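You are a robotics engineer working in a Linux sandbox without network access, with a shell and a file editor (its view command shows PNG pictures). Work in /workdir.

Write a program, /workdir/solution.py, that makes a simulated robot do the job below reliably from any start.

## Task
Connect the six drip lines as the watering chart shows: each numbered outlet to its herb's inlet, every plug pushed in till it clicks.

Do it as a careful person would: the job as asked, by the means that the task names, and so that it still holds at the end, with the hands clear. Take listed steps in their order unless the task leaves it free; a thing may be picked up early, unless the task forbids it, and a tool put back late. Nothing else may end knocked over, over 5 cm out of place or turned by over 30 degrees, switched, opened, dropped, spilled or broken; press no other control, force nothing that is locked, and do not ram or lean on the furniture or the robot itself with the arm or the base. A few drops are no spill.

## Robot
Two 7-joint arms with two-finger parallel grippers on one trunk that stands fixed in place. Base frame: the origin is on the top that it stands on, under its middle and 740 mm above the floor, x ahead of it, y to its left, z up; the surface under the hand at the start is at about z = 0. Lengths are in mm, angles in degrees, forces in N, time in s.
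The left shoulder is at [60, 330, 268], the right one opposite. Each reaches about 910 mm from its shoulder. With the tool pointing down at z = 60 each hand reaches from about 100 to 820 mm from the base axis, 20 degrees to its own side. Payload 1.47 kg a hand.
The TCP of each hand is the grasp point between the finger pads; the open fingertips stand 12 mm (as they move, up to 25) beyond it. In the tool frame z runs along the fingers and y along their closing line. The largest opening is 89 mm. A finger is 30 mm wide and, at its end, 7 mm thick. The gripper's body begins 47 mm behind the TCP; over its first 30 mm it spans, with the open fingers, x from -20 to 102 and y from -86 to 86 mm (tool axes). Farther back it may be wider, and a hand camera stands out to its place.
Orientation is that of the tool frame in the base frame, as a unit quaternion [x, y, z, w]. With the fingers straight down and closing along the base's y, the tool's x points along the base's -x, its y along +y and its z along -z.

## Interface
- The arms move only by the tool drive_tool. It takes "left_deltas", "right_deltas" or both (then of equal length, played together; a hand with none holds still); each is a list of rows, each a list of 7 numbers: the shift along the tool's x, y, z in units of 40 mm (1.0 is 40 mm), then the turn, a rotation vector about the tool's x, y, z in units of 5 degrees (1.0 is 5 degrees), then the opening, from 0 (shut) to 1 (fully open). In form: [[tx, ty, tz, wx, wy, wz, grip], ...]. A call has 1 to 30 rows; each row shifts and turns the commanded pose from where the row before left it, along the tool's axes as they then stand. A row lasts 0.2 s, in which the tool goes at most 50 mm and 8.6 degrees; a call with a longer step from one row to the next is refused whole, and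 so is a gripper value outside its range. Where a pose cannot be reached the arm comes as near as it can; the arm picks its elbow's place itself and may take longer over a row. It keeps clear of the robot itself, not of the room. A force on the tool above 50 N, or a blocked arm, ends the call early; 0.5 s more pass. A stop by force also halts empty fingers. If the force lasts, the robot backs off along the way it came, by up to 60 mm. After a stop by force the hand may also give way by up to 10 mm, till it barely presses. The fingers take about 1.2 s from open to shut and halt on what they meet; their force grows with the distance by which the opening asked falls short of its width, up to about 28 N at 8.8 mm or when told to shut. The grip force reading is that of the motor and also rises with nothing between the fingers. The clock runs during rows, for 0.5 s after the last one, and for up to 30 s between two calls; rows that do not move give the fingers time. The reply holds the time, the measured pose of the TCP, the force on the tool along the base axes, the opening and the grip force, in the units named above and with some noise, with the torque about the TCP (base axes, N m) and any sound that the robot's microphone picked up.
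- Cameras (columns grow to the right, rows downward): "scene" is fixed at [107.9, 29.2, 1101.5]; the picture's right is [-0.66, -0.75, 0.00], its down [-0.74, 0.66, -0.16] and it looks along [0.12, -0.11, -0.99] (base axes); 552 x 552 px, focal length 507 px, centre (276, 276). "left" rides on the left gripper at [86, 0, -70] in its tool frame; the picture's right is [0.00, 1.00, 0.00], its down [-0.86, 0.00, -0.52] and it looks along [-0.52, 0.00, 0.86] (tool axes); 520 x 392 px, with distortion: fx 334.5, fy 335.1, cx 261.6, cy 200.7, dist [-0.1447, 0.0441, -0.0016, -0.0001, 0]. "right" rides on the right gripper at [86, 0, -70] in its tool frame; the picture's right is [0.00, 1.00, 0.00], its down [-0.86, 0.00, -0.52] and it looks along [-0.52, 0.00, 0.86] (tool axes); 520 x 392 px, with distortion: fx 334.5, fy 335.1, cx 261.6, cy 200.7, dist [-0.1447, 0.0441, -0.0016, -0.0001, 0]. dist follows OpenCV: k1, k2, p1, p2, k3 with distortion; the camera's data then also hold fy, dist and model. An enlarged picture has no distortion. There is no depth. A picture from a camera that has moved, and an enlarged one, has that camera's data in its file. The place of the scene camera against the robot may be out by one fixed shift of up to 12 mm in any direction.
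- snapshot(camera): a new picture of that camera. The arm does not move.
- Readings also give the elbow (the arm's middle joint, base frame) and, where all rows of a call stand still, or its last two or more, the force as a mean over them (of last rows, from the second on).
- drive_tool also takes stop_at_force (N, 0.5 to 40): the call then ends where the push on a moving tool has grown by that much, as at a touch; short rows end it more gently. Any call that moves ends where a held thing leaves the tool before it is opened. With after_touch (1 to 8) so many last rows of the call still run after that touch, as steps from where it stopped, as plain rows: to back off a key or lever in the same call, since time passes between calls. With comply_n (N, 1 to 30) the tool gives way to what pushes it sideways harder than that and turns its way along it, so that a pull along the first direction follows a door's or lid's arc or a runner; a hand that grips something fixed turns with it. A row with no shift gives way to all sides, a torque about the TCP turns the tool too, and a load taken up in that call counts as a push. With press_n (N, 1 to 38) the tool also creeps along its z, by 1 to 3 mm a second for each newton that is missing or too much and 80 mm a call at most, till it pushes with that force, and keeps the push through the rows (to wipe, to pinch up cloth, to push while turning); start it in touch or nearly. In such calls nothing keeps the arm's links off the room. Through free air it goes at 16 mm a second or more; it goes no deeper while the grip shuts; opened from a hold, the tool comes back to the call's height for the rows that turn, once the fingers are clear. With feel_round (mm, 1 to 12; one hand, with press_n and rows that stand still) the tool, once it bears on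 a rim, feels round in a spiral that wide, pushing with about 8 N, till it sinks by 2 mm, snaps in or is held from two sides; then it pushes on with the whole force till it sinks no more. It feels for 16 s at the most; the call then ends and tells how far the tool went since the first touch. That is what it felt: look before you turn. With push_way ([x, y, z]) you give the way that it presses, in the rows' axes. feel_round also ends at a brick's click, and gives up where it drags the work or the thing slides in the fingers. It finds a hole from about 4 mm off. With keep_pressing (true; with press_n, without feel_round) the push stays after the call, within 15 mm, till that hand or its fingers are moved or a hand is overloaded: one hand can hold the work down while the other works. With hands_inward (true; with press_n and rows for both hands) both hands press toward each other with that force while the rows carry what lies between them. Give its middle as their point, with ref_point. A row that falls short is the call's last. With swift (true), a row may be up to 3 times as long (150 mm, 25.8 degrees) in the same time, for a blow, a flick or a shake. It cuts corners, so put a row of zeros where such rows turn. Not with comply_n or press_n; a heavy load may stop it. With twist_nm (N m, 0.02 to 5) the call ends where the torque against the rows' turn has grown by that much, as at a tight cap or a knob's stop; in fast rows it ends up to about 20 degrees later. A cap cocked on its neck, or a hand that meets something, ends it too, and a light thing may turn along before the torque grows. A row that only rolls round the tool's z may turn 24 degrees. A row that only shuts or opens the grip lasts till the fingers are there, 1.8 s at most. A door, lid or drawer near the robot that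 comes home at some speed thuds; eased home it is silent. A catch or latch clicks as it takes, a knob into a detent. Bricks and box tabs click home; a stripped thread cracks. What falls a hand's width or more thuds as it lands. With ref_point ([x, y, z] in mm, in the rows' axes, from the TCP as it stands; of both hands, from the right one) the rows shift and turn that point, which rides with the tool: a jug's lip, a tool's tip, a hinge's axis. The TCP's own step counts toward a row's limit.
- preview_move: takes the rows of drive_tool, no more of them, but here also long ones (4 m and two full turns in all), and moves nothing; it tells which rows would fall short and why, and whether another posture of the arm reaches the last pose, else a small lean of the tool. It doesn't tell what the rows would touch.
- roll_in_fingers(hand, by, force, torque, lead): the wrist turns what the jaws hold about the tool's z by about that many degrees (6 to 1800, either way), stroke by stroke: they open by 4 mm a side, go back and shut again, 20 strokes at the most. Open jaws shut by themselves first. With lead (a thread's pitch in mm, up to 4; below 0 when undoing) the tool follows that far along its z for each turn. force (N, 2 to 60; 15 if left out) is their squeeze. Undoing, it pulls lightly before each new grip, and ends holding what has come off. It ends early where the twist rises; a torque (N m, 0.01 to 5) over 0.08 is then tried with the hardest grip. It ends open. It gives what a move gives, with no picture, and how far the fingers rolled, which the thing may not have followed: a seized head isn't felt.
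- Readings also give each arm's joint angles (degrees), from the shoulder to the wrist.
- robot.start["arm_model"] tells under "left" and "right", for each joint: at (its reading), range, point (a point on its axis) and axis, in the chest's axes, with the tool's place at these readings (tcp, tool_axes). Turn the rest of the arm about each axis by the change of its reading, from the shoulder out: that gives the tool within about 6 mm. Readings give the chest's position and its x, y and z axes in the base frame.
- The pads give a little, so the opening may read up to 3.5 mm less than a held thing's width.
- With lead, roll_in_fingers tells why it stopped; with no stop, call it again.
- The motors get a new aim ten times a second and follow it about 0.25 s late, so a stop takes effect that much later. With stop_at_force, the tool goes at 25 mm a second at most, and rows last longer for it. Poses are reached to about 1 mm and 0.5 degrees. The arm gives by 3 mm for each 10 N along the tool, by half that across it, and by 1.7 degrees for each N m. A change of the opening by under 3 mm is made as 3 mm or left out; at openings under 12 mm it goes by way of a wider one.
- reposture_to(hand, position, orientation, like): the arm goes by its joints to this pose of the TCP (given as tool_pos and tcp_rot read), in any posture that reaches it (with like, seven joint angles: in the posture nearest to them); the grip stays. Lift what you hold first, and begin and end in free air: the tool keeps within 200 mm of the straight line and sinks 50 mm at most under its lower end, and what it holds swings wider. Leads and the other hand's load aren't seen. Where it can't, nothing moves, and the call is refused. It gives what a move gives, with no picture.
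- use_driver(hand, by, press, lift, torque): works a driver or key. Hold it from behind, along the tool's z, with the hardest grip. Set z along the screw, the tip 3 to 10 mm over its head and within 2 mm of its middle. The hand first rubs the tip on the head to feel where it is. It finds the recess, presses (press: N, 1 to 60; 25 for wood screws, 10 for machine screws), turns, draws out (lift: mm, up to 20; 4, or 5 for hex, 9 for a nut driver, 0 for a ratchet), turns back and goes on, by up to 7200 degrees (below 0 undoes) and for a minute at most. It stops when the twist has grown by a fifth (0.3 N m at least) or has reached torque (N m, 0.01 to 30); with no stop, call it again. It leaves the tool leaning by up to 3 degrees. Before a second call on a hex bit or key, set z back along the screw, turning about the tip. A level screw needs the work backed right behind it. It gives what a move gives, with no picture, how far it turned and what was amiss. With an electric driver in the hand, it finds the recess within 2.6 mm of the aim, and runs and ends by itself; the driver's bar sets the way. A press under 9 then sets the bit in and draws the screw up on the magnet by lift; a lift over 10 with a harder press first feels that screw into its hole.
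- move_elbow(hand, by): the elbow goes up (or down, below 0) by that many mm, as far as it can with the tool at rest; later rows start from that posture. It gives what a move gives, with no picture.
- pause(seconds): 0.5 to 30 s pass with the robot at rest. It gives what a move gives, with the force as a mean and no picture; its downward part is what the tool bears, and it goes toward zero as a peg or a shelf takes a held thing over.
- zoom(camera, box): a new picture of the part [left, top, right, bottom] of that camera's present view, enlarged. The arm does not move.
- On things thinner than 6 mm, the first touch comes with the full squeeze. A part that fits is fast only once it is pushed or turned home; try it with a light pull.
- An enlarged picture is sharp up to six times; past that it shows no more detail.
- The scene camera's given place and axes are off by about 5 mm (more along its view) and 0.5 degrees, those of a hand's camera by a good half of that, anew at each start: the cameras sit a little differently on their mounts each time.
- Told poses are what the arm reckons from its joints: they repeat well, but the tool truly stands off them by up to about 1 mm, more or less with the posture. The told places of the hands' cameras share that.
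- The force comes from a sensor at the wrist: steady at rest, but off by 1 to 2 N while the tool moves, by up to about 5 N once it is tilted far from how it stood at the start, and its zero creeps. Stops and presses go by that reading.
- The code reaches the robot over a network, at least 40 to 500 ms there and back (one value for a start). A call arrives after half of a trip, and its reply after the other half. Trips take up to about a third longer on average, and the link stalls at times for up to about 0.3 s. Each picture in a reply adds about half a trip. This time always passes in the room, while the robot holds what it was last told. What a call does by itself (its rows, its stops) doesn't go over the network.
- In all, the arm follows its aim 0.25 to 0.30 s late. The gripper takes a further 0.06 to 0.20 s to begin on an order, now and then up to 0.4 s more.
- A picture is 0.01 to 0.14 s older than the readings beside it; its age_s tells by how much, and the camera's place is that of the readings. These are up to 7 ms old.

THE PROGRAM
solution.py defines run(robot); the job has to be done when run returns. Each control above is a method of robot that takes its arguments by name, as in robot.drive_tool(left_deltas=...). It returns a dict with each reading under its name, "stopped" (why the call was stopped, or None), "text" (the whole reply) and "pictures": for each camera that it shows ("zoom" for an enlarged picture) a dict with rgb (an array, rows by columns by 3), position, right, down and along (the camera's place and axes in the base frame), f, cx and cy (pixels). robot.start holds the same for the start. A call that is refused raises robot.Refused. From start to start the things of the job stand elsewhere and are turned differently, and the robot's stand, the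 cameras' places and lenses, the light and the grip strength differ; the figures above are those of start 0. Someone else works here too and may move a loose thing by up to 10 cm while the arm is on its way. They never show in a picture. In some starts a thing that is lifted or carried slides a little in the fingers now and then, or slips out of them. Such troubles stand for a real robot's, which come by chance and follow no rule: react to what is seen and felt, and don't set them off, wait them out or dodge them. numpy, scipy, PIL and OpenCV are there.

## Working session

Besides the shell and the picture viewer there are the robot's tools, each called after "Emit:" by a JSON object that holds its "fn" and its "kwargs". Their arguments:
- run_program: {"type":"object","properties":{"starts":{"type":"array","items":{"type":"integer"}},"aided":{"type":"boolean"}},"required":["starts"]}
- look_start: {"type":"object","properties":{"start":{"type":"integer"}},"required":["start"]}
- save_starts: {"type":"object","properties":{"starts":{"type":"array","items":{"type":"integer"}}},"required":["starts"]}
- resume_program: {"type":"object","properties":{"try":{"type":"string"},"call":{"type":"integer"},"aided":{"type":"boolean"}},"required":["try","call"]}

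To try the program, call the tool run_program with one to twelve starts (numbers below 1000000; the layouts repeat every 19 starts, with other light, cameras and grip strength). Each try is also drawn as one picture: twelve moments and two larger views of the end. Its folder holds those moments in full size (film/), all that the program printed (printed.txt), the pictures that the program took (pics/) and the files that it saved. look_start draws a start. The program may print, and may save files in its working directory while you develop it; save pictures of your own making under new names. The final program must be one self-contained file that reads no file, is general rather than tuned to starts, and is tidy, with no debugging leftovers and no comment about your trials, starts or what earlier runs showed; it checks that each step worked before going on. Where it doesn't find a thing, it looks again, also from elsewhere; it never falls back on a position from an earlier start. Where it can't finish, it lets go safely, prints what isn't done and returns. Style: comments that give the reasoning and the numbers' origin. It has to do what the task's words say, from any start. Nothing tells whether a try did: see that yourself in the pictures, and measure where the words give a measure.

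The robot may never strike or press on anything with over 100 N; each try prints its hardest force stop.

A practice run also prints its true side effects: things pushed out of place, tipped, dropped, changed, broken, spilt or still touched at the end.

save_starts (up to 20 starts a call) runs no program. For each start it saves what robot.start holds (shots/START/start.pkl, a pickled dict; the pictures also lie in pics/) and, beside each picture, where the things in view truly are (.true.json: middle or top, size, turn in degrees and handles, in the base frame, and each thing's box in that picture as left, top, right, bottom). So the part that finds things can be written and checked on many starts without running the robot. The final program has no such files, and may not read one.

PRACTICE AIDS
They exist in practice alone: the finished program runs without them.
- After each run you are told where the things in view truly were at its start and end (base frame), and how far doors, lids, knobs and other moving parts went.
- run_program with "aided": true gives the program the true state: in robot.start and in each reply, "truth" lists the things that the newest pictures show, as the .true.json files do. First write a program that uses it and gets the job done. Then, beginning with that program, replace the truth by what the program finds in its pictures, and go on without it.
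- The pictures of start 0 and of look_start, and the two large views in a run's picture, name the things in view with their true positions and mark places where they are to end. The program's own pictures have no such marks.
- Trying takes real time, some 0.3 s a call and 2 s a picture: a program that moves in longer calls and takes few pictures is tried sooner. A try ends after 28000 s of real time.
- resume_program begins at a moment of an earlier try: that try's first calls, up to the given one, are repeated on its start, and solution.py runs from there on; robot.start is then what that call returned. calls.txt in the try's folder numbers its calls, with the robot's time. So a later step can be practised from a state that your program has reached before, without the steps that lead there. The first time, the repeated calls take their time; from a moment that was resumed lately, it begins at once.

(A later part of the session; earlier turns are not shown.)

Emit:
{"fn": "run_program", "kwargs": {"starts": [5,7,10,14,15,18,0,1,2,3,13,16], "aided": true}}

```text
start 5: the program ran to its end; ended at 973 s after 580 calls; force stops 0; side effects: none; picture: runs/026_start5/film.png
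truly, at the start (base frame, mm): red drip line middle [217.0, -195.0, 5.0]; red plug middle [217.0, 112.0, 9.0], turned -110.0 degrees; red plug middle [217.0, -502.0, 9.0], turned -45.0 degrees; blue drip line middle [240.0, -123.0, 5.0]; blue plug middle [238.0, 184.0, 9.0], turned -125.0 degrees; blue plug middle [243.0, -430.0, 9.0], turned -108.0 degrees; yellow drip line middle [256.0, -190.0, 5.0]; yellow plug middle [260.0, 117.0, 9.0], turned -38.0 degrees; yellow plug middle [252.0, -497.0, 9.0], turned -112.0 degrees; green drip line middle [298.0, -182.0, 5.0]; green plug middle [301.0, 125.0, 9.0], turned -81.0 degrees; green plug middle [294.0, -489.0, 9.0], turned -74.0 degrees; orange drip line middle [338.0, -194.0, 5.0]; orange plug middle [341.0, 113.0, 9.0], turned 63.0 degrees; orange plug middle [343.0, -501.0, 9.0], turned 94.0 degrees; white drip line middle [363.0, -126.0, 5.0]
truly, at the end (base frame, mm): red drip line middle [276.0, -342.0, 21.0]; red plug middle [427.0, -249.0, 43.0], turned 164.0 degrees; red plug middle [427.0, -450.0, 42.0], turned -90.0 degrees; blue drip line middle [307.0, -343.0, 19.0]; blue plug middle [428.0, -178.0, 42.0], turned 126.0 degrees; blue plug middle [428.0, -550.0, 42.0], turned -90.0 degrees; yellow drip line middle [324.0, -37.0, 28.0]; yellow plug middle [427.0, 130.0, 42.0], turned -89.0 degrees; yellow plug middle [428.0, -70.0, 42.0], turned -143.0 degrees; green drip line middle [306.0, 17.0, 20.0]; green plug middle [428.0, 229.0, 42.0], turned -90.0 degrees; green plug middle [427.0, -142.0, 42.0], turned 163.0 degrees; orange drip line middle [355.0, -163.0, 22.0]; orange plug middle [428.0, 30.0, 42.0], turned -89.0 degrees; orange plug middle [428.0, -214.0, 41.0], turned -143.0 degrees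; white drip line middle [358.0, -213.0, 20.0]

start 7: the program ran to its end; ended at 1033 s after 580 calls; force stops 0; side effects: none; picture: runs/026_start7/film.png
truly, at the start (base frame, mm): red drip line middle [205.0, 20.0, 5.0]; red plug middle [203.0, 327.0, 9.0], turned -98.0 degrees; red plug middle [206.0, -287.0, 9.0], turned -46.0 degrees; blue drip line middle [219.0, 92.0, 5.0]; blue plug middle [215.0, 399.0, 9.0], turned -133.0 degrees; blue plug middle [222.0, -215.0, 9.0], turned -97.0 degrees; yellow drip line middle [260.0, 4.0, 5.0]; yellow plug middle [260.0, 311.0, 9.0], turned -41.0 degrees; yellow plug middle [260.0, -303.0, 9.0], turned -110.0 degrees; green drip line middle [278.0, 87.0, 5.0]; green plug middle [272.0, 394.0, 9.0], turned -75.0 degrees; green plug middle [285.0, -220.0, 9.0], turned -77.0 degrees; orange drip line middle [336.0, -6.0, 8.0]; orange plug middle [329.0, 299.0, 10.0], turned 5.0 degrees; orange plug middle [350.0, -312.0, 9.0], turned -168.0 degrees; white drip line middle [339.0, 53.0, 5.0]
truly, at the end (base frame, mm): red drip line middle [305.0, 221.0, 31.0]; red plug middle [428.0, 430.0, 42.0], turned 102.0 degrees; red plug middle [428.0, 58.0, 43.0], turned -5.0 degrees; blue drip line middle [288.0, 183.0, 27.0]; blue plug middle [427.0, 330.0, 41.0], turned -86.0 degrees; blue plug middle [427.0, 130.0, 42.0], turned -36.0 degrees; yellow drip line middle [324.0, -118.0, 22.0]; yellow plug middle [427.0, 22.0, 42.0], turned 93.0 degrees; yellow plug middle [428.0, -349.0, 42.0], turned -142.0 degrees; green drip line middle [342.0, -57.0, 30.0]; green plug middle [427.0, -50.0, 43.0], turned 135.0 degrees; green plug middle [428.0, -249.0, 42.0], turned 88.0 degrees; orange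 drip line middle [314.0, 36.0, 21.0]; orange plug middle [428.0, 229.0, 42.0], turned -89.0 degrees; orange plug middle [428.0, -14.0, 42.0], turned -89.0 degrees; white drip line middle [319.0, -54.0, 21.0]

start 10: the program ran to its end; ended at 1033 s after 602 calls; force stops 0; side effects: none; picture: runs/026_start10/film.png
truly, at the start (base frame, mm): red drip line middle [208.0, -142.0, 5.0]; red plug middle [213.0, 165.0, 9.0], turned -99.0 degrees; red plug middle [203.0, -449.0, 9.0], turned -47.0 degrees; blue drip line middle [231.0, -68.0, 5.0]; blue plug middle [224.0, 239.0, 9.0], turned -132.0 degrees; blue plug middle [237.0, -375.0, 9.0], turned -96.0 degrees; yellow drip line middle [273.0, -160.0, 5.0]; yellow plug middle [271.0, 147.0, 9.0], turned -41.0 degrees; yellow plug middle [274.0, -467.0, 9.0], turned -109.0 degrees; green drip line middle [292.0, -84.0, 5.0]; green plug middle [292.0, 224.0, 9.0], turned -76.0 degrees; green plug middle [292.0, -391.0, 9.0], turned -78.0 degrees; orange drip line middle [328.0, -87.0, 5.0]; orange plug middle [330.0, 220.0, 9.0], turned -41.0 degrees; orange plug middle [327.0, -394.0, 9.0], turned -114.0 degrees; white drip line middle [370.0, -75.0, 5.0]
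truly, at the end (base frame, mm): red drip line middle [329.0, 50.0, 26.0]; red plug middle [427.0, 280.0, 42.0], turned 92.0 degrees; red plug middle [427.0, -92.0, 43.0], turned 44.0 degrees; blue drip line middle [311.0, 13.0, 21.0]; blue plug middle [428.0, 180.0, 42.0], turned 91.0 degrees; blue plug middle [428.0, -21.0, 42.0], turned 87.0 degrees; yellow drip line middle [308.0, -101.0, 19.0]; yellow plug middle [427.0, 80.0, 42.0], turned -87.0 degrees; yellow plug middle [428.0, -165.0, 42.0], turned 128.0 degrees; green drip line middle [303.0, -239.0, 22.0]; green plug middle [428.0, -200.0, 42.0], turned -45.0 degrees; green plug middle [428.0, -400.0, 42.0], turned 91.0 degrees; orange drip line middle [320.0, -273.0, 19.0]; orange plug middle [428.0, -128.0, 42.0], turned 83.0 degrees; orange plug middle [427.0, -500.0, 42.0], turned -91.0 degrees; white drip line middle [351.0, -183.0, 16.0]

start 14: the program ran to its end; ended at 1105 s after 660 calls; force stops 0; side effects: none; picture: runs/026_start14/film.png
truly, at the start (base frame, mm): red drip line middle [212.0, -94.0, 5.0]; red plug middle [205.0, 214.0, 9.0], turned -104.0 degrees; red plug middle [219.0, -401.0, 9.0], turned -41.0 degrees; blue drip line middle [232.0, -11.0, 5.0]; blue plug middle [242.0, 296.0, 9.0], turned -134.0 degrees; blue plug middle [225.0, -318.0, 9.0], turned -99.0 degrees; yellow drip line middle [270.0, -108.0, 5.0]; yellow plug middle [263.0, 199.0, 9.0], turned -39.0 degrees; yellow plug middle [277.0, -415.0, 9.0], turned -114.0 degrees; green drip line middle [309.0, -18.0, 5.0]; green plug middle [301.0, 289.0, 9.0], turned -79.0 degrees; green plug middle [317.0, -325.0, 9.0], turned -72.0 degrees; orange drip line middle [333.0, -109.0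, 5.0]; orange plug middle [328.0, 198.0, 9.0], turned -41.0 degrees; orange plug middle [337.0, -416.0, 9.0], turned -112.0 degrees; white drip line middle [362.0, -37.0, 5.0]
truly, at the end (base frame, mm): red drip line middle [278.0, 133.0, 19.0]; red plug middle [427.0, 230.0, 42.0], turned -93.0 degrees; red plug middle [428.0, 30.0, 42.0], turned -87.0 degrees; blue drip line middle [323.0, -185.0, 24.0]; blue plug middle [427.0, -149.0, 42.0], turned 98.0 degrees; blue plug middle [428.0, -350.0, 42.0], turned 87.0 degrees; yellow drip line middle [355.0, 80.0, 28.0]; yellow plug middle [428.0, 329.0, 42.0], turned -87.0 degrees; yellow plug middle [428.0, -42.0, 42.0], turned -35.0 degrees; green drip line middle [351.0, -203.0, 27.0]; green plug middle [428.0, -78.0, 42.0], turned 40.0 degrees; green plug middle [427.0, -449.0, 43.0], turned -91.0 degrees; orange drip line middle [343.0, -76.0, 22.0]; orange plug middle [428.0, 129.0, 42.0], turned -88.0 degrees; orange plug middle [427.0, -114.0, 42.0], turned -174.0 degrees; white drip line middle [360.0, -121.0, 19.0]

start 15: the program ran to its end; ended at 1275 s after 678 calls; force stops 0; side effects: none; picture: runs/026_start15/film.png
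truly, at the start (base frame, mm): red drip line middle [205.0, 24.0, 5.0]; red plug middle [204.0, 331.0, 9.0], turned -107.0 degrees; blue drip line middle [238.0, 75.0, 5.0]; blue plug middle [238.0, 382.0, 9.0], turned -136.0 degrees; yellow drip line middle [279.0, -12.0, 5.0]; yellow plug middle [270.0, 294.0, 9.0], turned -43.0 degrees; yellow plug middle [300.0, -318.0, 9.0], turned -75.0 degrees; green drip line middle [291.0, 51.0, 7.0]; green plug middle [298.0, 355.0, 9.0], turned -69.0 degrees; orange drip line middle [347.0, -5.0, 5.0]; orange plug middle [334.0, 302.0, 9.0], turned 67.0 degrees; orange plug middle [362.0, -312.0, 9.0], turned -90.0 degrees; white drip line middle [359.0, 67.0, 7.0]; white plug middle [366.0, 374.0, 9.0], turned -143.0 degrees; white plug middle [334.0, -239.0, 9.0], turned -99.0 degrees
truly, at the end (base frame, mm): red drip line middle [274.0, 219.0, 18.0]; red plug middle [427.0, 330.0, 42.0], turned -2.0 degrees; red plug middle [427.0, 130.0, 42.0], turned -137.0 degrees; blue drip line middle [292.0, -107.0, 23.0]; blue plug middle [427.0, -50.0, 42.0], turned 133.0 degrees; blue plug middle [428.0, -250.0, 42.0], turned -96.0 degrees; yellow drip line middle [346.0, 188.0, 25.0]; yellow plug middle [428.0, 429.0, 42.0], turned 92.0 degrees; yellow plug middle [428.0, 58.0, 43.0], turned 55.0 degrees; green drip line middle [311.0, -132.0, 25.0]; green plug middle [428.0, 22.0, 41.0], turned 51.0 degrees; green plug middle [428.0, -350.0, 42.0], turned -88.0 degrees; orange drip line middle [369.0, 89.0, 30.0]; orange plug middle [427.0, 230.0, 42.0], turned -91.0 degrees; orange plug middle [427.0, -13.0, 41.0], turned 116.0 degrees; white drip line middle [325.0, 37.0, 24.0]

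start 18: the program ran to its end; ended at 1187 s after 703 calls; force stops 0; side effects: none; picture: runs/026_start18/film.png
truly, at the start (base frame, mm): red drip line middle [205.0, -195.0, 5.0]; red plug middle [205.0, 112.0, 9.0], turned -113.0 degrees; red plug middle [205.0, -502.0, 9.0], turned -46.0 degrees; blue drip line middle [246.0, -117.0, 5.0]; blue plug middle [252.0, 190.0, 9.0], turned -124.0 degrees; blue plug middle [240.0, -424.0, 9.0], turned -95.0 degrees; yellow drip line middle [266.0, -208.0, 5.0]; yellow plug middle [262.0, 98.0, 9.0], turned -43.0 degrees; yellow plug middle [276.0, -515.0, 9.0], turned -104.0 degrees; green drip line middle [311.0, -122.0, 5.0]; green plug middle [326.0, 184.0, 9.0], turned -73.0 degrees; green plug middle [295.0, -429.0, 9.0], turned -66.0 degrees; orange drip line middle [346.0, -206.0, 5.0]; orange plug middle [340.0, 101.0, 9.0], turned -22.0 degrees; orange plug middle [355.0, -513.0, 9.0], turned -94.0 degrees; white drip line middle [373.0, -127.0, 5.0]
truly, at the end (base frame, mm): red drip line middle [287.0, -3.0, 18.0]; red plug middle [428.0, 130.0, 42.0], turned -16.0 degrees; red plug middle [428.0, -70.0, 42.0], turned -9.0 degrees; blue drip line middle [323.0, -273.0, 28.0]; blue plug middle [428.0, -250.0, 42.0], turned 130.0 degrees; blue plug middle [428.0, -450.0, 42.0], turned -178.0 degrees; yellow drip line middle [302.0, 24.0, 20.0]; yellow plug middle [426.0, 230.0, 42.0], turned -65.0 degrees; yellow plug middle [428.0, -142.0, 42.0], turned 168.0 degrees; green drip line middle [314.0, -325.0, 18.0]; green plug middle [427.0, -178.0, 42.0], turned -12.0 degrees; green plug middle [427.0, -549.0, 42.0], turned -92.0 degrees; orange drip line middle [332.0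, -156.0, 25.0]; orange plug middle [428.0, 30.0, 42.0], turned -90.0 degrees; orange plug middle [428.0, -214.0, 42.0], turned 119.0 degrees; white drip line middle [310.0, -279.0, 18.0]

start 0: the program ran to its end; ended at 1071 s after 630 calls; force stops 0; side effects: none; picture: runs/026_start0/film.png
truly, at the start (base frame, mm): red drip line middle [236.0, -199.0, 5.0]; red plug middle [254.0, 107.0, 9.0], turned -3.0 degrees; red plug middle [223.0, -506.0, 9.0], turned -117.0 degrees; blue drip line middle [207.0, -108.0, 5.0]; blue plug middle [212.0, 199.0, 9.0], turned -57.0 degrees; blue plug middle [213.0, -414.0, 9.0], turned -117.0 degrees; yellow drip line middle [277.0, -196.0, 7.0]; yellow plug middle [271.0, 110.0, 9.0], turned 2.0 degrees; yellow plug middle [278.0, -503.0, 9.0], turned -177.0 degrees; green drip line middle [282.0, -135.0, 8.0]; green plug middle [288.0, 172.0, 9.0], turned -1.0 degrees; green plug middle [236.0, -437.0, 9.0], turned 169.0 degrees; orange drip line middle [335.0, -197.0, 5.0]; orange plug middle [328.0, 110.0, 9.0], turned -69.0 degrees; orange plug middle [342.0, -504.0, 9.0], turned -93.0 degrees; white drip line middle [348.0, -113.0, 5.0]
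truly, at the end (base frame, mm): red drip line middle [276.0, -351.0, 19.0]; red plug middle [428.0, -250.0, 42.0], turned -92.0 degrees; red plug middle [427.0, -450.0, 42.0], turned -90.0 degrees; blue drip line middle [282.0, 6.0, 21.0]; blue plug middle [428.0, 130.0, 42.0], turned -89.0 degrees; blue plug middle [428.0, -70.0, 42.0], turned -114.0 degrees; yellow drip line middle [328.0, -1.0, 22.0]; yellow plug middle [428.0, 230.0, 42.0], turned -90.0 degrees; yellow plug middle [428.0, -143.0, 42.0], turned -88.0 degrees; green drip line middle [367.0, -300.0, 34.0]; green plug middle [427.0, -178.0, 42.0], turned -90.0 degrees; green plug middle [428.0, -549.0, 42.0], turned 87.0 degrees; orange drip line middle [345.0, -142.0, 17.0]; orange plug middle [428.0, 30.0, 42.0], turned -90.0 degrees; orange plug middle [428.0, -215.0, 42.0], turned 107.0 degrees; white drip line middle [325.0, -182.0, 26.0]

start 1: the program ran to its end; ended at 1068 s after 617 calls; force stops 0; side effects: none; picture: runs/026_start1/film.png
truly, at the start (base frame, mm): red drip line middle [224.0, -111.0, 5.0]; red plug middle [213.0, 195.0, 9.0], turned -105.0 degrees; red plug middle [236.0, -418.0, 9.0], turned -56.0 degrees; blue drip line middle [224.0, -26.0, 6.0]; blue plug middle [237.0, 281.0, 9.0], turned -126.0 degrees; blue plug middle [217.0, -332.0, 9.0], turned -143.0 degrees; yellow drip line middle [267.0, -101.0, 5.0]; yellow plug middle [265.0, 206.0, 9.0], turned -41.0 degrees; yellow plug middle [270.0, -408.0, 9.0], turned -125.0 degrees; green drip line middle [303.0, -13.0, 5.0]; green plug middle [307.0, 293.0, 9.0], turned -55.0 degrees; green plug middle [255.0, -313.0, 9.0], turned -112.0 degrees; orange drip line middle [324.0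, -109.0, 5.0]; orange plug middle [328.0, 198.0, 9.0], turned -42.0 degrees; orange plug middle [317.0, -416.0, 9.0], turned -97.0 degrees; white drip line middle [370.0, -26.0, 5.0]
truly, at the end (base frame, mm): red drip line middle [329.0, 107.0, 32.0]; red plug middle [428.0, 329.0, 42.0], turned 90.0 degrees; red plug middle [427.0, -42.0, 43.0], turned 29.0 degrees; blue drip line middle [276.0, -265.0, 18.0]; blue plug middle [428.0, -150.0, 42.0], turned -3.0 degrees; blue plug middle [428.0, -350.0, 42.0], turned -141.0 degrees; yellow drip line middle [346.0, 37.0, 28.0]; yellow plug middle [428.0, 230.0, 42.0], turned 91.0 degrees; yellow plug middle [428.0, 29.0, 42.0], turned 67.0 degrees; green drip line middle [352.0, -200.0, 25.0]; green plug middle [428.0, -78.0, 42.0], turned 117.0 degrees; green plug middle [427.0, -449.0, 42.0], turned -95.0 degrees; orange drip line middle [349.0, -17.0, 24.0]; orange plug middle [427.0, 130.0, 42.0], turned 179.0 degrees; orange plug middle [428.0, -114.0, 42.0], turned 98.0 degrees; white drip line middle [358.0, -128.0, 19.0]

start 2: the program ran to its end; ended at 1330 s after 725 calls; force stops 0; side effects: none; picture: runs/026_start2/film.png
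truly, at the start (base frame, mm): red drip line middle [205.0, -13.0, 5.0]; red plug middle [207.0, 294.0, 9.0], turned -98.0 degrees; red plug middle [203.0, -320.0, 9.0], turned -46.0 degrees; blue drip line middle [221.0, 69.0, 5.0]; blue plug middle [221.0, 376.0, 9.0], turned -133.0 degrees; blue plug middle [221.0, -238.0, 9.0], turned -97.0 degrees; yellow drip line middle [264.0, 0.0, 5.0]; yellow plug middle [265.0, 307.0, 9.0], turned -41.0 degrees; yellow plug middle [264.0, -307.0, 9.0], turned -113.0 degrees; green drip line middle [299.0, 55.0, 5.0]; green plug middle [297.0, 362.0, 9.0], turned -73.0 degrees; green plug middle [301.0, -252.0, 9.0], turned 89.0 degrees; orange drip line middle [346.0, -7.0, 6.0]; orange plug middle [334.0, 299.0, 9.0], turned -22.0 degrees; orange plug middle [369.0, -313.0, 9.0], turned -143.0 degrees; white drip line middle [344.0, 91.0, 6.0]
truly, at the end (base frame, mm): red drip line middle [275.0, 243.0, 18.0]; red plug middle [428.0, 330.0, 42.0], turned -3.0 degrees; red plug middle [428.0, 130.0, 42.0], turned -178.0 degrees; blue drip line middle [291.0, -119.0, 21.0]; blue plug middle [427.0, -50.0, 42.0], turned 107.0 degrees; blue plug middle [428.0, -250.0, 42.0], turned -90.0 degrees; yellow drip line middle [327.0, 195.0, 21.0]; yellow plug middle [428.0, 430.0, 42.0], turned -88.0 degrees; yellow plug middle [428.0, 57.0, 42.0], turned -33.0 degrees; green drip line middle [311.0, 35.0, 20.0]; green plug middle [428.0, 93.0, 42.0], turned -43.0 degrees; green plug middle [428.0, -150.0, 42.0], turned -136.0 degrees; orange drip line middle [371.0, 115.0, 22.0]; orange plug middle [428.0, 230.0, 43.0], turned -92.0 degrees; orange plug middle [428.0, -14.0, 42.0], turned -124.0 degrees; white drip line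 middle [369.0, -99.0, 25.0]

start 3: the program ran to its end; ended at 918 s after 534 calls; force stops 0; side effects: none; picture: runs/026_start3/film.png
truly, at the start (base frame, mm): red drip line middle [205.0, -195.0, 5.0]; red plug middle [205.0, 112.0, 9.0], turned -103.0 degrees; red plug middle [205.0, -502.0, 9.0], turned -2.0 degrees; blue drip line middle [239.0, -109.0, 5.0]; blue plug middle [245.0, 198.0, 9.0], turned -142.0 degrees; blue plug middle [207.0, -412.0, 14.0], turned 34.0 degrees; yellow drip line middle [253.0, -208.0, 5.0]; yellow plug middle [265.0, 99.0, 9.0], turned -43.0 degrees; yellow plug middle [240.0, -515.0, 9.0], turned -98.0 degrees; green drip line middle [308.0, -129.0, 5.0]; green plug middle [321.0, 178.0, 9.0], turned -69.0 degrees; green plug middle [295.0, -436.0, 9.0], turned -76.0 degrees; orange drip line middle [333.0, -202.0, 5.0]; orange plug middle [343.0, 104.0, 9.0], turned -40.0 degrees; orange plug middle [340.0, -509.0, 9.0], turned -112.0 degrees; white drip line middle [363.0, -123.0, 5.0]
truly, at the end (base frame, mm): red drip line middle [274.0, 20.0, 20.0]; red plug middle [427.0, 130.0, 41.0], turned -84.0 degrees; red plug middle [428.0, -70.0, 42.0], turned -4.0 degrees; blue drip line middle [284.0, -324.0, 21.0]; blue plug middle [428.0, -250.0, 42.0], turned 103.0 degrees; blue plug middle [428.0, -450.0, 42.0], turned -90.0 degrees; yellow drip line middle [348.0, -16.0, 33.0]; yellow plug middle [428.0, 229.0, 42.0], turned -83.0 degrees; yellow plug middle [428.0, -142.0, 42.0], turned 59.0 degrees; green drip line middle [335.0, -312.0, 22.0]; green plug middle [428.0, -178.0, 42.0], turned 79.0 degrees; green plug middle [428.0, -549.0, 42.0], turned -92.0 degrees; orange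 drip line middle [316.0, -134.0, 21.0]; orange plug middle [428.0, 30.0, 42.0], turned -88.0 degrees; orange plug middle [427.0, -213.0, 41.0], turned -177.0 degrees; white drip line middle [353.0, -155.0, 20.0]

start 13: the program ran to its end; ended at 1117 s after 590 calls; force stops 0; side effects: none; picture: runs/026_start13/film.png
truly, at the start (base frame, mm): red drip line middle [205.0, 5.0, 5.0]; red plug middle [205.0, 312.0, 9.0], turned -113.0 degrees; red plug middle [205.0, -302.0, 9.0], turned -46.0 degrees; blue drip line middle [257.0, 89.0, 5.0]; blue plug middle [266.0, 396.0, 9.0], turned -133.0 degrees; blue plug middle [248.0, -218.0, 9.0], turned -102.0 degrees; yellow drip line middle [278.0, -1.0, 5.0]; yellow plug middle [290.0, 305.0, 9.0], turned -50.0 degrees; yellow plug middle [283.0, -308.0, 9.0], turned -103.0 degrees; green drip line middle [318.0, 87.0, 5.0]; green plug middle [317.0, 394.0, 9.0], turned -59.0 degrees; green plug middle [319.0, -220.0, 9.0], turned -74.0 degrees; orange drip line middle [337.0, 9.0, 5.0]; orange plug middle [329.0, 316.0, 9.0], turned -40.0 degrees; orange plug middle [345.0, -298.0, 9.0], turned -111.0 degrees; white drip line middle [357.0, 83.0, 5.0]
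truly, at the end (base frame, mm): red drip line middle [319.0, 148.0, 25.0]; red plug middle [428.0, 330.0, 42.0], turned -88.0 degrees; red plug middle [428.0, 130.0, 42.0], turned -81.0 degrees; blue drip line middle [347.0, -58.0, 24.0]; blue plug middle [428.0, -50.0, 42.0], turned -91.0 degrees; blue plug middle [427.0, -249.0, 42.0], turned 88.0 degrees; yellow drip line middle [358.0, 178.0, 24.0]; yellow plug middle [428.0, 429.0, 42.0], turned -87.0 degrees; yellow plug middle [428.0, 58.0, 42.0], turned 66.0 degrees; green drip line middle [350.0, -116.0, 24.0]; green plug middle [428.0, 22.0, 42.0], turned 63.0 degrees; green plug middle [428.0, -350.0, 42.0], turned 89.0 degrees; orange drip line middle [324.0, 55.0, 21.0]; orange plug middle [428.0, 230.0, 42.0], turned -52.0 degrees; orange plug middle [428.0, -14.0, 42.0], turned -112.0 degrees; white drip line middle [317.0, 9.0, 24.0]

start 16: the program ran to its end; ended at 1254 s after 723 calls; force stops 0; side effects: none; picture: runs/026_start16/film.png
truly, at the start (base frame, mm): red drip line middle [203.0, -107.0, 5.0]; red plug middle [201.0, 200.0, 9.0], turned -105.0 degrees; red plug middle [204.0, -414.0, 9.0], turned -52.0 degrees; blue drip line middle [228.0, -25.0, 5.0]; blue plug middle [221.0, 283.0, 9.0], turned -137.0 degrees; blue plug middle [235.0, -332.0, 9.0], turned -60.0 degrees; yellow drip line middle [279.0, -98.0, 5.0]; yellow plug middle [274.0, 208.0, 9.0], turned -42.0 degrees; yellow plug middle [308.0, -402.0, 9.0], turned -85.0 degrees; green drip line middle [279.0, -6.0, 7.0]; green plug middle [285.0, 298.0, 9.0], turned -29.0 degrees; green plug middle [192.0, -290.0, 9.0], turned -122.0 degrees; orange drip line middle [326.0, -99.0,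 5.0]; orange plug middle [319.0, 208.0, 9.0], turned -60.0 degrees; orange plug middle [332.0, -406.0, 9.0], turned -102.0 degrees; white drip line middle [350.0, -22.0, 5.0]
truly, at the end (base frame, mm): red drip line middle [277.0, 148.0, 17.0]; red plug middle [428.0, 230.0, 42.0], turned 19.0 degrees; red plug middle [428.0, 30.0, 42.0], turned -128.0 degrees; blue drip line middle [294.0, -206.0, 22.0]; blue plug middle [428.0, -150.0, 42.0], turned 89.0 degrees; blue plug middle [427.0, -350.0, 42.0], turned 176.0 degrees; yellow drip line middle [347.0, 85.0, 20.0]; yellow plug middle [427.0, 329.0, 42.0], turned 92.0 degrees; yellow plug middle [427.0, -42.0, 43.0], turned 41.0 degrees; green drip line middle [342.0, -205.0, 29.0]; green plug middle [428.0, -78.0, 42.0], turned 100.0 degrees; green plug middle [427.0, -449.0, 42.0], turned -92.0 degrees; orange drip line middle [346.0, -14.0, 23.0]; orange plug middle [428.0, 130.0, 42.0], turned -110.0 degrees; orange plug middle [427.0, -114.0, 42.0], turned 99.0 degrees; white drip line middle [320.0, -103.0, 20.0]
```

```bash
cd /workdir && for s in 5 7 10 14 15 18 0 1 2 3 13 16; do echo "== $s"; grep -E "Trying|Looking|Stopped|done|All six|Error|pop|corrected|STEP.* (pull|shift)" runs/026_start$s/printed.txt | cut -c1-170; done
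```

```text
== 5
[191] STEP t=323 shift yellow [281. 225.   9.] ('inlet 2 from the left', 'left', False) 180 7.0
[213] STEP t=364 shift yellow [318. 237.   9.] ('inlet 2 from the left', 'left', False) 0 7.0
[306] STEP t=529 shift white [ 385. -478.    9.] ('inlet 4 from the left', 'right', False) 90 12
[347] Trying again: the white plug sits badly in the fingers.
[388] STEP t=667 shift yellow [382.  48.   9.] ('inlet 2 from the left', 'left', False) -90 12
[580] All six lines are connected as the chart shows.
== 7
[205] corrected 5.6
[316] STEP t=561 shift white [ 297. -309.    9.] ('inlet 4 from the left', 'right', False) 180 7.0
[497] STEP t=869 shift red [215. 373.   9.] ('inlet 1 from the left', 'left', True) 180 7.0
[580] All six lines are connected as the chart shows.
== 10
[140] STEP t=249 shift green [ 292. -398.    9.] ('inlet 5 from the left', 'right', False) 90 12
[331] STEP t=588 shift white [ 359. -406.    9.] ('inlet 4 from the left', 'right', False) 180 16
[450] STEP t=780 shift blue [234. 233.   9.] ('inlet 2 from the left', 'left', True) 180 7.0
[602] All six lines are connected as the chart shows.
== 14
[67] STEP t=111 shift orange [ 336. -415.    9.] ('outlet 5 from the left', 'right', False) 180 7.0
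[178] corrected 4.9
[206] STEP t=350 shift blue [241. 296.   9.] ('outlet 6 from the left', 'left', True) 180 7.0
[358] STEP t=615 shift white [ 363. -417.    9.] ('inlet 4 from the left', 'right', False) 180 7.0
[580] Trying again: the fingers find no room at the green plug.
[589] STEP t=980 shift green [ 303. -324.    9.] ('inlet 6 from the left', 'right', False) 180 7.0
[628] corrected 5.6
[660] All six lines are connected as the chart shows.
== 15
[67] STEP t=126 shift white [ 331. -278.    9.] ('inlet 4 from the left', 'right', False) 90 12
[242] corrected -1.4
[251] corrected 3.0
[261] corrected 3.7
[268] Trying again: the orange plug did not click into inlet 3 from the left.
[320] STEP t=605 shift green [ 185. -208.    9.] ('inlet 6 from the left', 'right', True) 90 12
[353] STEP t=666 shift red [ 203. -282.    9.] ('outlet 1 from the left', 'right', True) 180 7.0
[509] STEP t=956 shift red [216. 337.   9.] ('inlet 2 from the left', 'left', True) 180 7.0
[622] STEP t=1157 pull green [ 262. -205.    9.] ('inlet 6 from the left', None, False) 0 7.0
[678] All six lines are connected as the chart shows.
== 18
[131] Trying again: the fingers find no room at the orange plug.
[208] STEP t=355 shift yellow [269. 162.   9.] ('inlet 1 from the left', 'left', False) 180 7.0
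[314] STEP t=548 shift orange [335. 101.   9.] ('inlet 3 from the left', 'left', False) 0 7.0
[368] STEP t=631 pull white [ 428. -559.    9.] ('inlet 4 from the left', None, False) 0 7.0
[384] STEP t=664 shift white [ 398. -580.    9.] ('inlet 4 from the left', 'right', False) 90 12
[388] Trying again: the white plug is not where it was seen.
[396] STEP t=693 pull white [ 398. -579.    9.] ('inlet 4 from the left', None, False) 0 7.0
[575] corrected -2.3
[585] corrected 5.4
[588] Trying again: the yellow plug has slipped out of the fingers.
[639] Trying again: the fingers find no room at the yellow plug.
[648] STEP t=1085 pull yellow [424. 233.   9.] ('inlet 1 from the left', None, False) 0 7.0
[703] All six lines are connected as the chart shows.
== 0
[69] STEP t=120 shift orange [ 341. -503.    9.] ('outlet 5 from the left', 'right', False) 180 7.0
[208] Trying again: stopped in row 19 (right hand): the force on the tool changed by as much as was asked; the commanded pose now lies on the row's line, as far along as 
[358] STEP t=632 shift white [ 373. -476.    9.] ('inlet 4 from the left', 'right', False) 80 12
[378] STEP t=664 shift white [ 371. -473.    9.] ('inlet 4 from the left', 'right', False) 180 7.0
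[563] Trying again: the fingers find no room at the green plug.
[572] STEP t=961 shift green [ 257. -442.    9.] ('inlet 6 from the left', 'right', False) 180 7.0
[630] All six lines are connected as the chart shows.
== 1
[133] STEP t=233 shift green [ 243. -308.    9.] ('inlet 6 from the left', 'right', False) -90 12
[142] Trying again: the fingers missed the green plug.
[197] STEP t=348 shift green [ 252. -317.    9.] ('inlet 6 from the left', 'right', False) -90 12
[252] STEP t=452 shift blue [236. 279.   9.] ('outlet 6 from the left', 'left', True) 180 7.0
[355] STEP t=632 shift white [ 360. -384.    9.] ('inlet 4 from the left', 'right', False) 90 12
[394] corrected 6.0
[451] STEP t=781 shift blue [ 212. -365.    9.] ('inlet 5 from the left', 'right', True) 180 7.0
[617] All six lines are connected as the chart shows.
== 2
[66] STEP t=119 shift orange [325. 349.   9.] ('inlet 3 from the left', 'left', False) 90 12
[189] STEP t=354 shift white [ 269. -197.    9.] ('inlet 6 from the left', 'right', True) 180 7.0
[266] Trying again: the green plug sits badly in the fingers.
[273] STEP t=503 shift green [ 304. -245.    9.] ('inlet 4 from the left', 'right', False) 0 7.0
[419] STEP t=776 shift red [ 202. -320.    9.] ('outlet 1 from the left', 'right', False) -90 25
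[467] Trying again: the fingers find no room at the red plug.
[476] STEP t=872 shift red [ 216. -221.    9.] ('outlet 1 from the left', 'right', True) 90 12
[725] All six lines are connected as the chart shows.
== 3
[33] STEP t=61 shift white [372. 185.   9.] ('outlet 2 from the left', 'left', False) -90 12
[264] STEP t=470 shift blue [ 177. -494.    9.] ('inlet 5 from the left', 'right', False) 180 7.0
[479] STEP t=816 pull yellow [267. 117.   9.] ('inlet 1 from the left', None, False) 0 7.0
[534] All six lines are connected as the chart shows.
== 13
[64] STEP t=123 shift white [ 381. -284.    9.] ('inlet 4 from the left', 'right', False) 90 12
[120] STEP t=231 shift green [314. 395.   9.] ('outlet 4 from the left', 'left', False) 180 7.0
[292] STEP t=571 shift red [ 202. -300.    9.] ('outlet 1 from the left', 'right', True) 180 7.0
[328] STEP t=638 shift red [ 260. -295.    9.] ('outlet 1 from the left', 'right', True) 0 7.0
[590] All six lines are connected as the chart shows.
== 16
[65] STEP t=112 pull orange [ 331. -405.    9.] ('outlet 5 from the left', None, False) 0 7.0
[153] STEP t=274 shift yellow [279. 204.   9.] ('inlet 1 from the left', 'left', True) -90 12
[265] STEP t=460 shift blue [221. 284.   9.] ('outlet 6 from the left', 'left', True) 180 7.0
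[316] Trying again: stopped in row 22 (left hand): the force on the tool changed by as much as was asked; the commanded pose now lies on the row's line, as far along as t
[359] STEP t=635 shift green [ 169. -274.    9.] ('inlet 6 from the left', 'right', False) 0 25
[426] STEP t=758 shift white [ 377. -375.    9.] ('inlet 4 from the left', 'right', False) 90 12
[610] Trying again: the fingers find no room at the yellow plug.
[619] STEP t=1066 shift yellow [248. 231.   9.] ('inlet 1 from the left', 'left', True) 180 7.0
[723] All six lines are connected as the chart shows.
```

View /workdir/runs/026_start18/film.png

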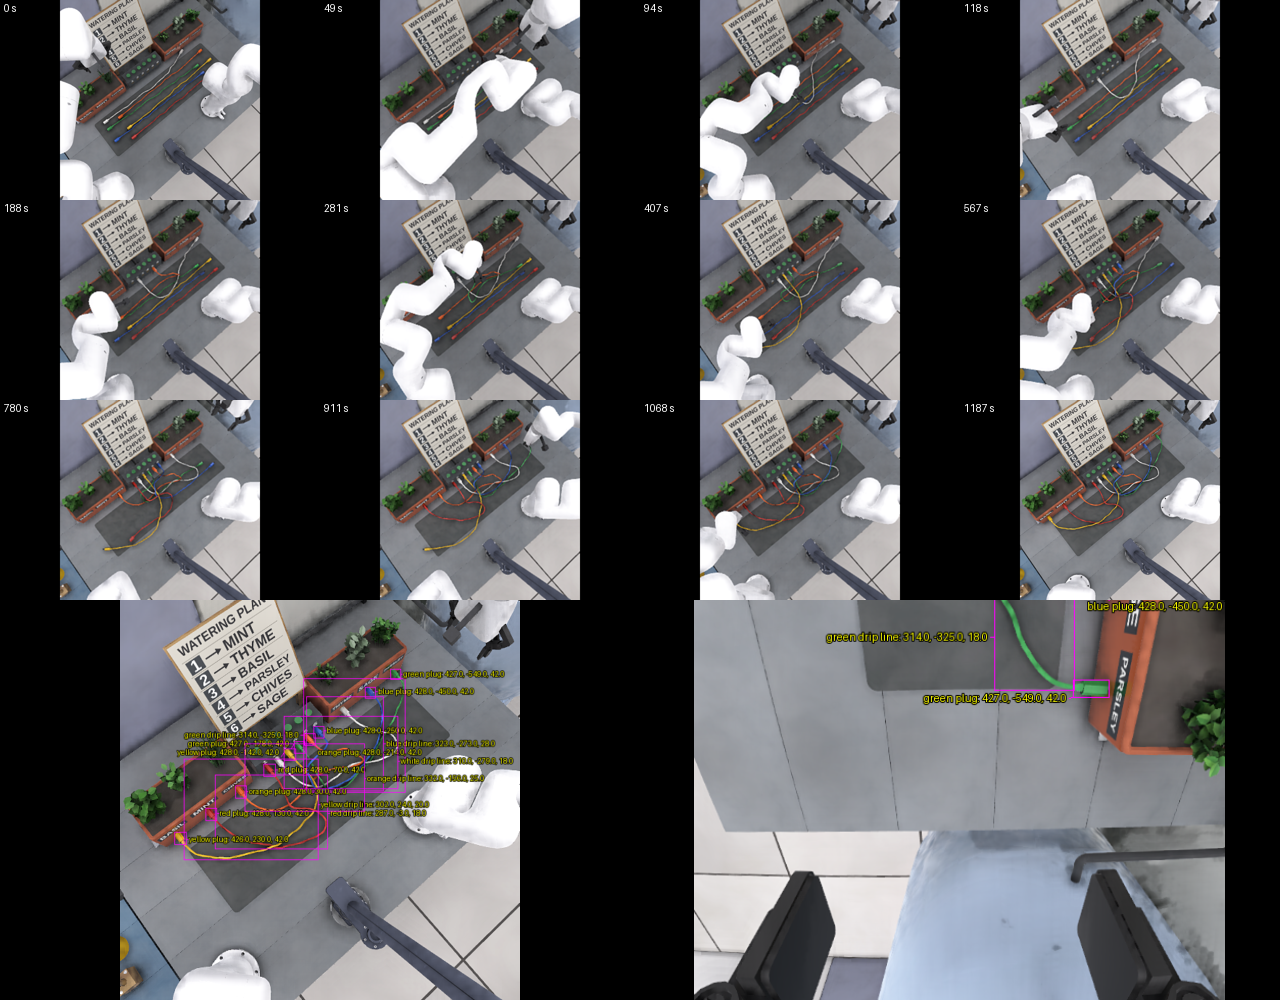

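```bash
cd /workdir && awk -F'[][]' '$2>=545' runs/026_start18/printed.txt | cut -c1-210 | grep -v "hop \|loose\|burden"
```

```text
[550] STEP t=937 connect yellow [247. 258.   9.] ('inlet 1 from the left', 'left', True) 0 7.0
[550] settle left True [ 11.9 -48.    0.3 136.5  30.4  85.1 -78.8] [-119.2  367.1  502.8]
[559] close [244.5 257.    7.4] yaw 53.9 pitch 0.3 roll -2.7 clarity 3.61 true [ 0.9 -0.8 -0.4] tilt 90
[562] pick [244.7 256.7   7.5] yaw 54.1 pitch 0.1 roll -3.3 clarity 3.27 lean 0 [ 61.5  -4.4 -21.1 155.4 162.7 -30.3 109.4] true [ 0.7 -0.5 -0.5] tilt 90
[564]    down [-0.3 -0.1  1.6] [ 0.5  0.  -1.1] True
[566] shut 15.7 [ 2.1 -1.9  8.3] 30.3 None
[571] ring [-1.9  0.8  1.6] clarity 1.88 [ 15.4  13.3   4.8 129.  173.8 -31.9  24.7]
[571] in hand [0.4 0.1 0.8] tip [0.3 1.4 2. ] yaw 3.0 pitch 2.8 roll -25.9 clarity 2.07 opening 14.7 true [ 0.3 -0.7 -1.1] tilt 95
[573] entered 2.2 [ 2.2 -0.2 -0.2] [-4.9 -0.5 -1. ] False
[573]    push 2.2 [-4.8 -0.7  0.9] [-0.   0.4 -0. ] [ 2.2 -0.2 -0.2]
[574]    push 2.3 [-8.6 -0.4  1. ] [0.1 0.3 0.2] [ 2.3 -0.1 -0.2]
[575]    push 2.3 [-14.6   1.8   3.2] [-0.2  0.5  0.1] [ 2.3 -0.1 -0.4]
[575] corrected -2.3
[576] clicked False depth -0.1 [-0.1  0.3  1.8] [-3.9 -0.8 -1.3]
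[579] ring [ 2.4  0.2 -1.6] clarity 1.94 [  5.6  13.1  16.2 130.4 168.1 -30.1  28.2]
[579] in hand [ 0.5 -0.1  0.1] tip [ 0.5 -0.  -0.1] yaw 0.3 pitch -0.5 roll -28.9 clarity 2.17 opening 14.7 true [ 3.3 -0.6 -1.3] tilt 97
[581] entered -0.7 [-0.7  0.7  0.2] [ 0.1  0.6 -1.8] True
[581]    push -0.7 [0.1 0.4 0. ] [-0.3  0.2  0.3] [-0.7  0.7  0.2]
[582]    push -0.7 [-5.1  1.9  2.2] [ 0.  -0.  -0.1] [-0.7  0.7  0. ]
[583]    push -0.0 [-8.2  1.   3.8] [0.1 0.1 0. ] [-0.   1.3  0.4]
[584]    push 2.0 [-8.6  0.5  0.6] [0.1 0.4 0. ] [2.  1.4 0.3]
[585]    push 3.3 [-11.5   1.    2.6] [0.1 0.4 0. ] [3.3 1.3 0.8]
[585] corrected 5.4
[586] clicked False depth 8.9 [ 8.9  1.  -1.6] [-3.5  1.1  0.1]
[588] Trying again: the yellow plug has slipped out of the fingers.
[590] settle left False [  0.8   8.3  19.4 126.3 173.7 -41.9  21.1] [150.9 311.1 551.1]
[611] STEP t=1034 connect yellow [424. 236.   9.] ('inlet 1 from the left', 'left', False) 0 7.0
[614] close [424.5 227.4  11.4] yaw 3.5 pitch 8.3 roll 26.5 clarity 2.20 true [-5.5  1.6 25.5] tilt 104
[617] pick [426.6 227.7   5. ] yaw 5.6 pitch 7.2 roll -25.8 clarity 1.67 lean 0 [  61.2   -5.5  -46.   155.1  -16.5   23.  -146. ] true [-7.6  1.2 31.9] tilt 104
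[619]    down [ 0.2 -0.3  5.1] [ 0.2 -0.3 -1.3] True
[620]    down [ 0.1 -0.4  5. ] [-0.6 -0.6 -0.4] True
[625] pick [428.5 226.7   5.6] yaw 8.1 pitch 14.3 roll -26.9 clarity 1.73 lean 0 [  56.    -4.6  -43.3  159.4  -35.9   12.6 -127.9] true [-9.5  1.1 30.1] tilt 105
[627]    down [-0.  -0.1  4.7] [ 0.3 -0.7 -0.9] True
[628]    down [-0.1 -0.2  4.7] [ 0.3 -0.7 -1.2] True
[633] pick [426.  225.7   5.6] yaw 9.0 pitch 16.7 roll -26.4 clarity 1.82 lean 0 [  54.4   -4.1  -41.2  158.7  -37.9   13.  -122.7] true [-6.9  1.2 30.1] tilt 106
[635]    down [0.4 0.5 5. ] [ 0.2  0.1 -1.2] True
[636]    down [0.2 0.3 5. ] [ 0.2 -0.2 -1.8] True
[639] Trying again: the fingers find no room at the yellow plug.
[648] STEP t=1085 pull yellow [424. 233.   9.] ('inlet 1 from the left', None, False) 0 7.0
[653]    down [0.1 0.6 0.1] [ 0.2  0.1 -1.7] True
[655] pinched [377. 219.   5.] [378.5 217.9  26.6] 4.5
[655] shift [-89.  57.   0.] length 49 drawn [0. 0. 0.]
[659] heard thud
[665] STEP t=1122 connect yellow [323. 320.   9.] ('inlet 1 from the left', 'left', False) 0 7.0
[668] close [320.2 318.6   7.7] yaw 59.7 pitch -1.9 roll 0.0 clarity 3.58 true [ 0.3  0.6 -0.6] tilt 87
[671] pick [320.2 318.7   7. ] yaw 59.6 pitch -2.2 roll 0.3 clarity 3.55 lean 0 [ 56.5 -38.2 -58.2 169.2 -57.8  46.8 -70.1] true [ 0.3  0.4 -0. ] tilt 87
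[673]    down [ 0.2 -0.1 -1.1] [ 0.6  0.1 -1.2] True
[675] shut 16.0 [-0.7 -0.2  5.7] 26.1 None
[679] ring [-2.6 -0.8  1.1] clarity 1.91 [  90.8  -32.6  -80.6  155.8  -60.8   39.3 -118.7]
[679] in hand [ 0.9  0.  -0.1] tip [ 0.9  0.2 -0. ] yaw 0.4 pitch 0.2 roll 0.5 clarity 2.59 opening 16.0 true [-0.8  0.3  0.5] tilt 90
[681] entered 4.5 [ 4.5 -0.6 -0.7] [-0.4  1.1 -2.7] False
[681]    push 4.5 [-0.4  1.2 -0.8] [0.1 0.1 0.1] [ 4.5 -0.6 -0.7]
[682]    push 5.2 [-4.3  0.6 -1.5] [0.1 0.3 0.2] [ 5.2 -0.2 -1.1]
[683]    push 6.8 [-6.3 -0.3 -0.4] [-0.   0.1 -0.1] [ 6.8 -0.  -1.2]
[684]    push 9.1 [-8.5  1.4  1. ] [-0.   0.1 -0.2] [ 9.1  0.1 -1.4]
[685]    push 10.0 [-11.8   1.8   2.6] [-0.1 -0.   0.2] [10.   0.2 -1.5]
[686]    push 10.9 [-15.3   2.8   2.9] [-0.2  0.3  0.1] [10.9 -0.1 -1.7]
[687]    push 11.4 [-19.8   1.2   5.1] [ 0.2  0.5 -0.1] [11.4  0.4 -1.6]
[688] heard snap
[688]    push 13.9 [-15.   -0.5  -1.8] [ 0.1 -0.   0.2] [13.9  0.3 -1.5]
[690] clicked True depth 13.9 [13.9  0.4 -1.4] [-4.4 -0.3 -3.6]
[693] seated? inlet 1 from the left yellow [ 1.6  0.5 -1.7] clarity 3.58
[695] seated? inlet 1 from the left yellow [ 0.8 -0.4  0.4] clarity 3.91
[695] seated? inlet 2 from the left red [ 0.6 -0.7 -0.1] clarity 3.15
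[695] seated? inlet 3 from the left orange [ 1.   0.2 -0.8] clarity 3.45
[697] seated? outlet 1 from the left red [ 2.4 -0.3  0.3] clarity 3.16
[697] seated? outlet 2 from the left white [ 0.4 -0.  -0.1] clarity 4.22
[697] seated? outlet 3 from the left yellow [ 1.4 -0.3  0. ] clarity 3.79
[700] seated? outlet 4 from the left green [-1.3 -0.5  0. ] clarity 2.50
[700] seated? outlet 5 from the left orange [-0.1 -1.   1.1] clarity 3.04
[700] seated? outlet 6 from the left blue [ 1.9 -0.5 -1. ] clarity 2.91
[702] seated? inlet 4 from the left white [ 2.7  2.2 -3.5] clarity 3.31
[702] seated? inlet 5 from the left blue [1.2 0.2 0.3] clarity 2.96
[702] seated? inlet 6 from the left green [-0.2  1.2  0.8] clarity 2.71
[703] All six lines are connected as the chart shows.
```

```bash
cd /workdir && cat dev/clicks.py dev/multi.py dev/calls.py; awk -F'[][]' '$2>=215 && $2<=270' runs/026_start15/printed.txt | cut -c1-210 | grep -v "hop \|loose\|burden"
```

```text
import sys,re,glob
for f in sorted(glob.glob(f'/workdir/runs/{sys.argv[1]}/printed.txt')):
    out=[];m=0
    for l in open(f):
        if 'entered' in l: m=0
        k=re.search(r'push (\S+) \[\s*(\S+)',l)
        if k: m=max(m,-float(k[2]))
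        if 'clicked' in l: out.append('%.0f%s'%(m,'' if 'True' in l else 'x'))
    print(f.split('/')[-2],' '.join(out))
# dev/multi.py cols RUN:call ...
exec(open('/workdir/dev/lg.py').read())
cols=int(sys.argv[1]); ims=[]; C={}
for a in sys.argv[2:]:
    r,i=a.split(':'); i=int(i); L=C[r]=C.get(r) or getlog(r)
    while not L[i][2].get('pictures'): i-=1
    im=cv2.resize(np.ascontiguousarray(pic(L[i])['rgb'][::-1,::-1]),(440,332)); cv2.putText(im,f'{r} {i}',(3,14),0,0.5,(255,0,255),1); ims.append(im)
save('a.png',grid(ims,cols))
exec(open('/workdir/dev/lg.py').read())
L=getlog(sys.argv[1]); a,b=int(sys.argv[2]),int(sys.argv[3])
for i in range(a,min(b+1,len(L))):
    n,k,r=L[i]
    h='left' if 'left_deltas' in k else 'right' if 'right_deltas' in k else k.get('hand')
    if h and h+'_tool_pos' in r:
        R=Rotation.from_quat(r[h+'_tcp_rot']).as_matrix()
        print(i,n[:5],h,len(k.get(h+'_deltas',[])),'t%.1f'%r['time'],np.array(r[h+'_tool_pos']),'yaw %.0f'%wrap(yaw_of(R[:,1])-90),np.round(r[h+'_joint angles']).astype(int),'F',np.array(r[h+'_ft_force']),'op',r[h+'_opening'],r.get('heard',''),(r['stopped'] or '')[:110])
    else: print(i,n,str(r.get('refused',''))[:200], r.get('text','')[:200] if n=='preview_move' else '')
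[216] seated? outlet 3 from the left yellow [ 1.4 -0.1  0.1] clarity 3.46
[223] STEP t=418 connect orange [260. 250.   9.] ('inlet 3 from the left', 'left', False) 0 7.0
[225] close [259.4 251.5  19.8] yaw -175.3 pitch 17.6 roll 4.2 clarity 3.89 true [-0.4 -1.4 -0.1] tilt 109
[228] pick [259.2 251.6  19.6] yaw -175.5 pitch 18.7 roll 4.2 clarity 3.78 lean 0 [ -6.4 -30.5  29.4 169.9  24.   46.5   5.3] true [-0.2 -1.5  0.1] tilt 109
[230]    down [ 0.2 -0.1  0.3] [-0.1 -0.2  1.4] True
[232] shut 15.7 [-0.2 -1.   2.8] 36.1 None
[237] ring [-2.   0.7  1.3] clarity 2.09 [  22.7   -6.4   -5.7  159.9   -7.1   20.6 -156.7]
[237] in hand [-3.6  0.5 -0.1] tip [-3.2  0.4 -4.1] yaw -0.3 pitch -9.3 roll 23.2 clarity 2.37 opening 14.8 true [ 5.5 -0.2 -2.9] tilt 98
[239] ring [ 0.2  0.1 -0.3] clarity 1.90 [  22.3   -7.5   -5.5  160.5   -8.2   20.1 -155.3]
[239] in hand [0.  0.2 0. ] tip [0.  0.2 0. ] yaw 0.1 pitch 0.0 roll 23.2 clarity 2.31 opening 14.8 true [ 6.1 -0.7 -3.2] tilt 99
[241] entered 1.2 [ 1.2  0.8 -1. ] [-7.8  1.1  2.3] False
[241]    push 1.2 [-8.   0.5  2.6] [-0.2  0.6  0.3] [ 1.2  0.8 -1. ]
[242]    push 1.4 [-13.7   0.4   4.8] [0.1 0.2 0. ] [ 1.4  0.8 -1.2]
[242] corrected -1.4
[243] clicked False depth 0.1 [ 0.1  0.7 -0.3] [-1.9  0.4 -4. ]
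[246] ring [ 0.2 -0.2 -0.1] clarity 2.02 [  21.1   -7.4   -4.4  161.7  -11.8   17.1 -152.1]
[246] in hand [-0.5 -0.6  0.2] tip [-0.5 -0.4 -1.8] yaw 0.4 pitch -4.7 roll 29.5 clarity 2.43 opening 14.0 true [ 7.6 -0.1 -4.2] tilt 97
[248] entered -3.0 [-3.   0.6  0.5] [0.  0.9 0. ] True
[248]    push -3.0 [-0.1  0.4  0.2] [-0.2 -0.1 -0. ] [-3.   0.6  0.5]
[249]    push -3.1 [-5.4  0.6  2.4] [ 0.3  0.  -0.1] [-3.1  0.6  0.3]
[250]    push -3.1 [-9.6  1.3  5.8] [-0.   0.4  0.1] [-3.   0.6  0.2]
[251]    push -3.0 [-15.2  -1.2   6.1] [0.1 0.1 0.4] [-3.   0.6  0.2]
[251] corrected 3.0
[253] clicked False depth 1.8 [ 1.8  0.3 -0.3] [-4.9  0.4 -0.3]
[256] ring [-0.8 -0.   0.4] clarity 1.84 [  20.9   -8.8   -4.1  162.7  -13.1   16.7 -151.5]
[256] in hand [-1.8  0.1  0.3] tip [-1.8 -0.1  1. ] yaw -0.4 pitch 1.6 roll 27.0 clarity 2.50 opening 14.0 true [ 6.4  1.  -3.7] tilt 97
[258] entered -1.0 [-1.   0.9  0.4] [0.2 0.5 0.6] True
[259] felt 4.9 [ 4.9  0.8 -0.5] [0.1 0.  0.4] stopped in row 2 (left hand): it sank and bears again, or is held from two sides; the commanded pose is now the measured one
[259]    push 4.9 [ 0.  -0.5  0.7] [0.9 6.2 2.4] [ 4.9  0.8 -0.5]
[260]    push 4.9 [-8.7 -2.7  1.4] [0.1 1.2 0.7] [4.9 0.9 0.6]
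[261]    push 5.0 [-13.3  -1.7   4.5] [0.  0.4 0.2] [5.  0.9 1. ]
[261] corrected 3.7
[262] clicked False depth 8.8 [ 8.8  1.  -1. ] [-2.9 -1.6 -2.6]
[266] laid [ 1.1 -0.7  4.1] 14.0
[268] Trying again: the orange plug did not click into inlet 3 from the left.
```

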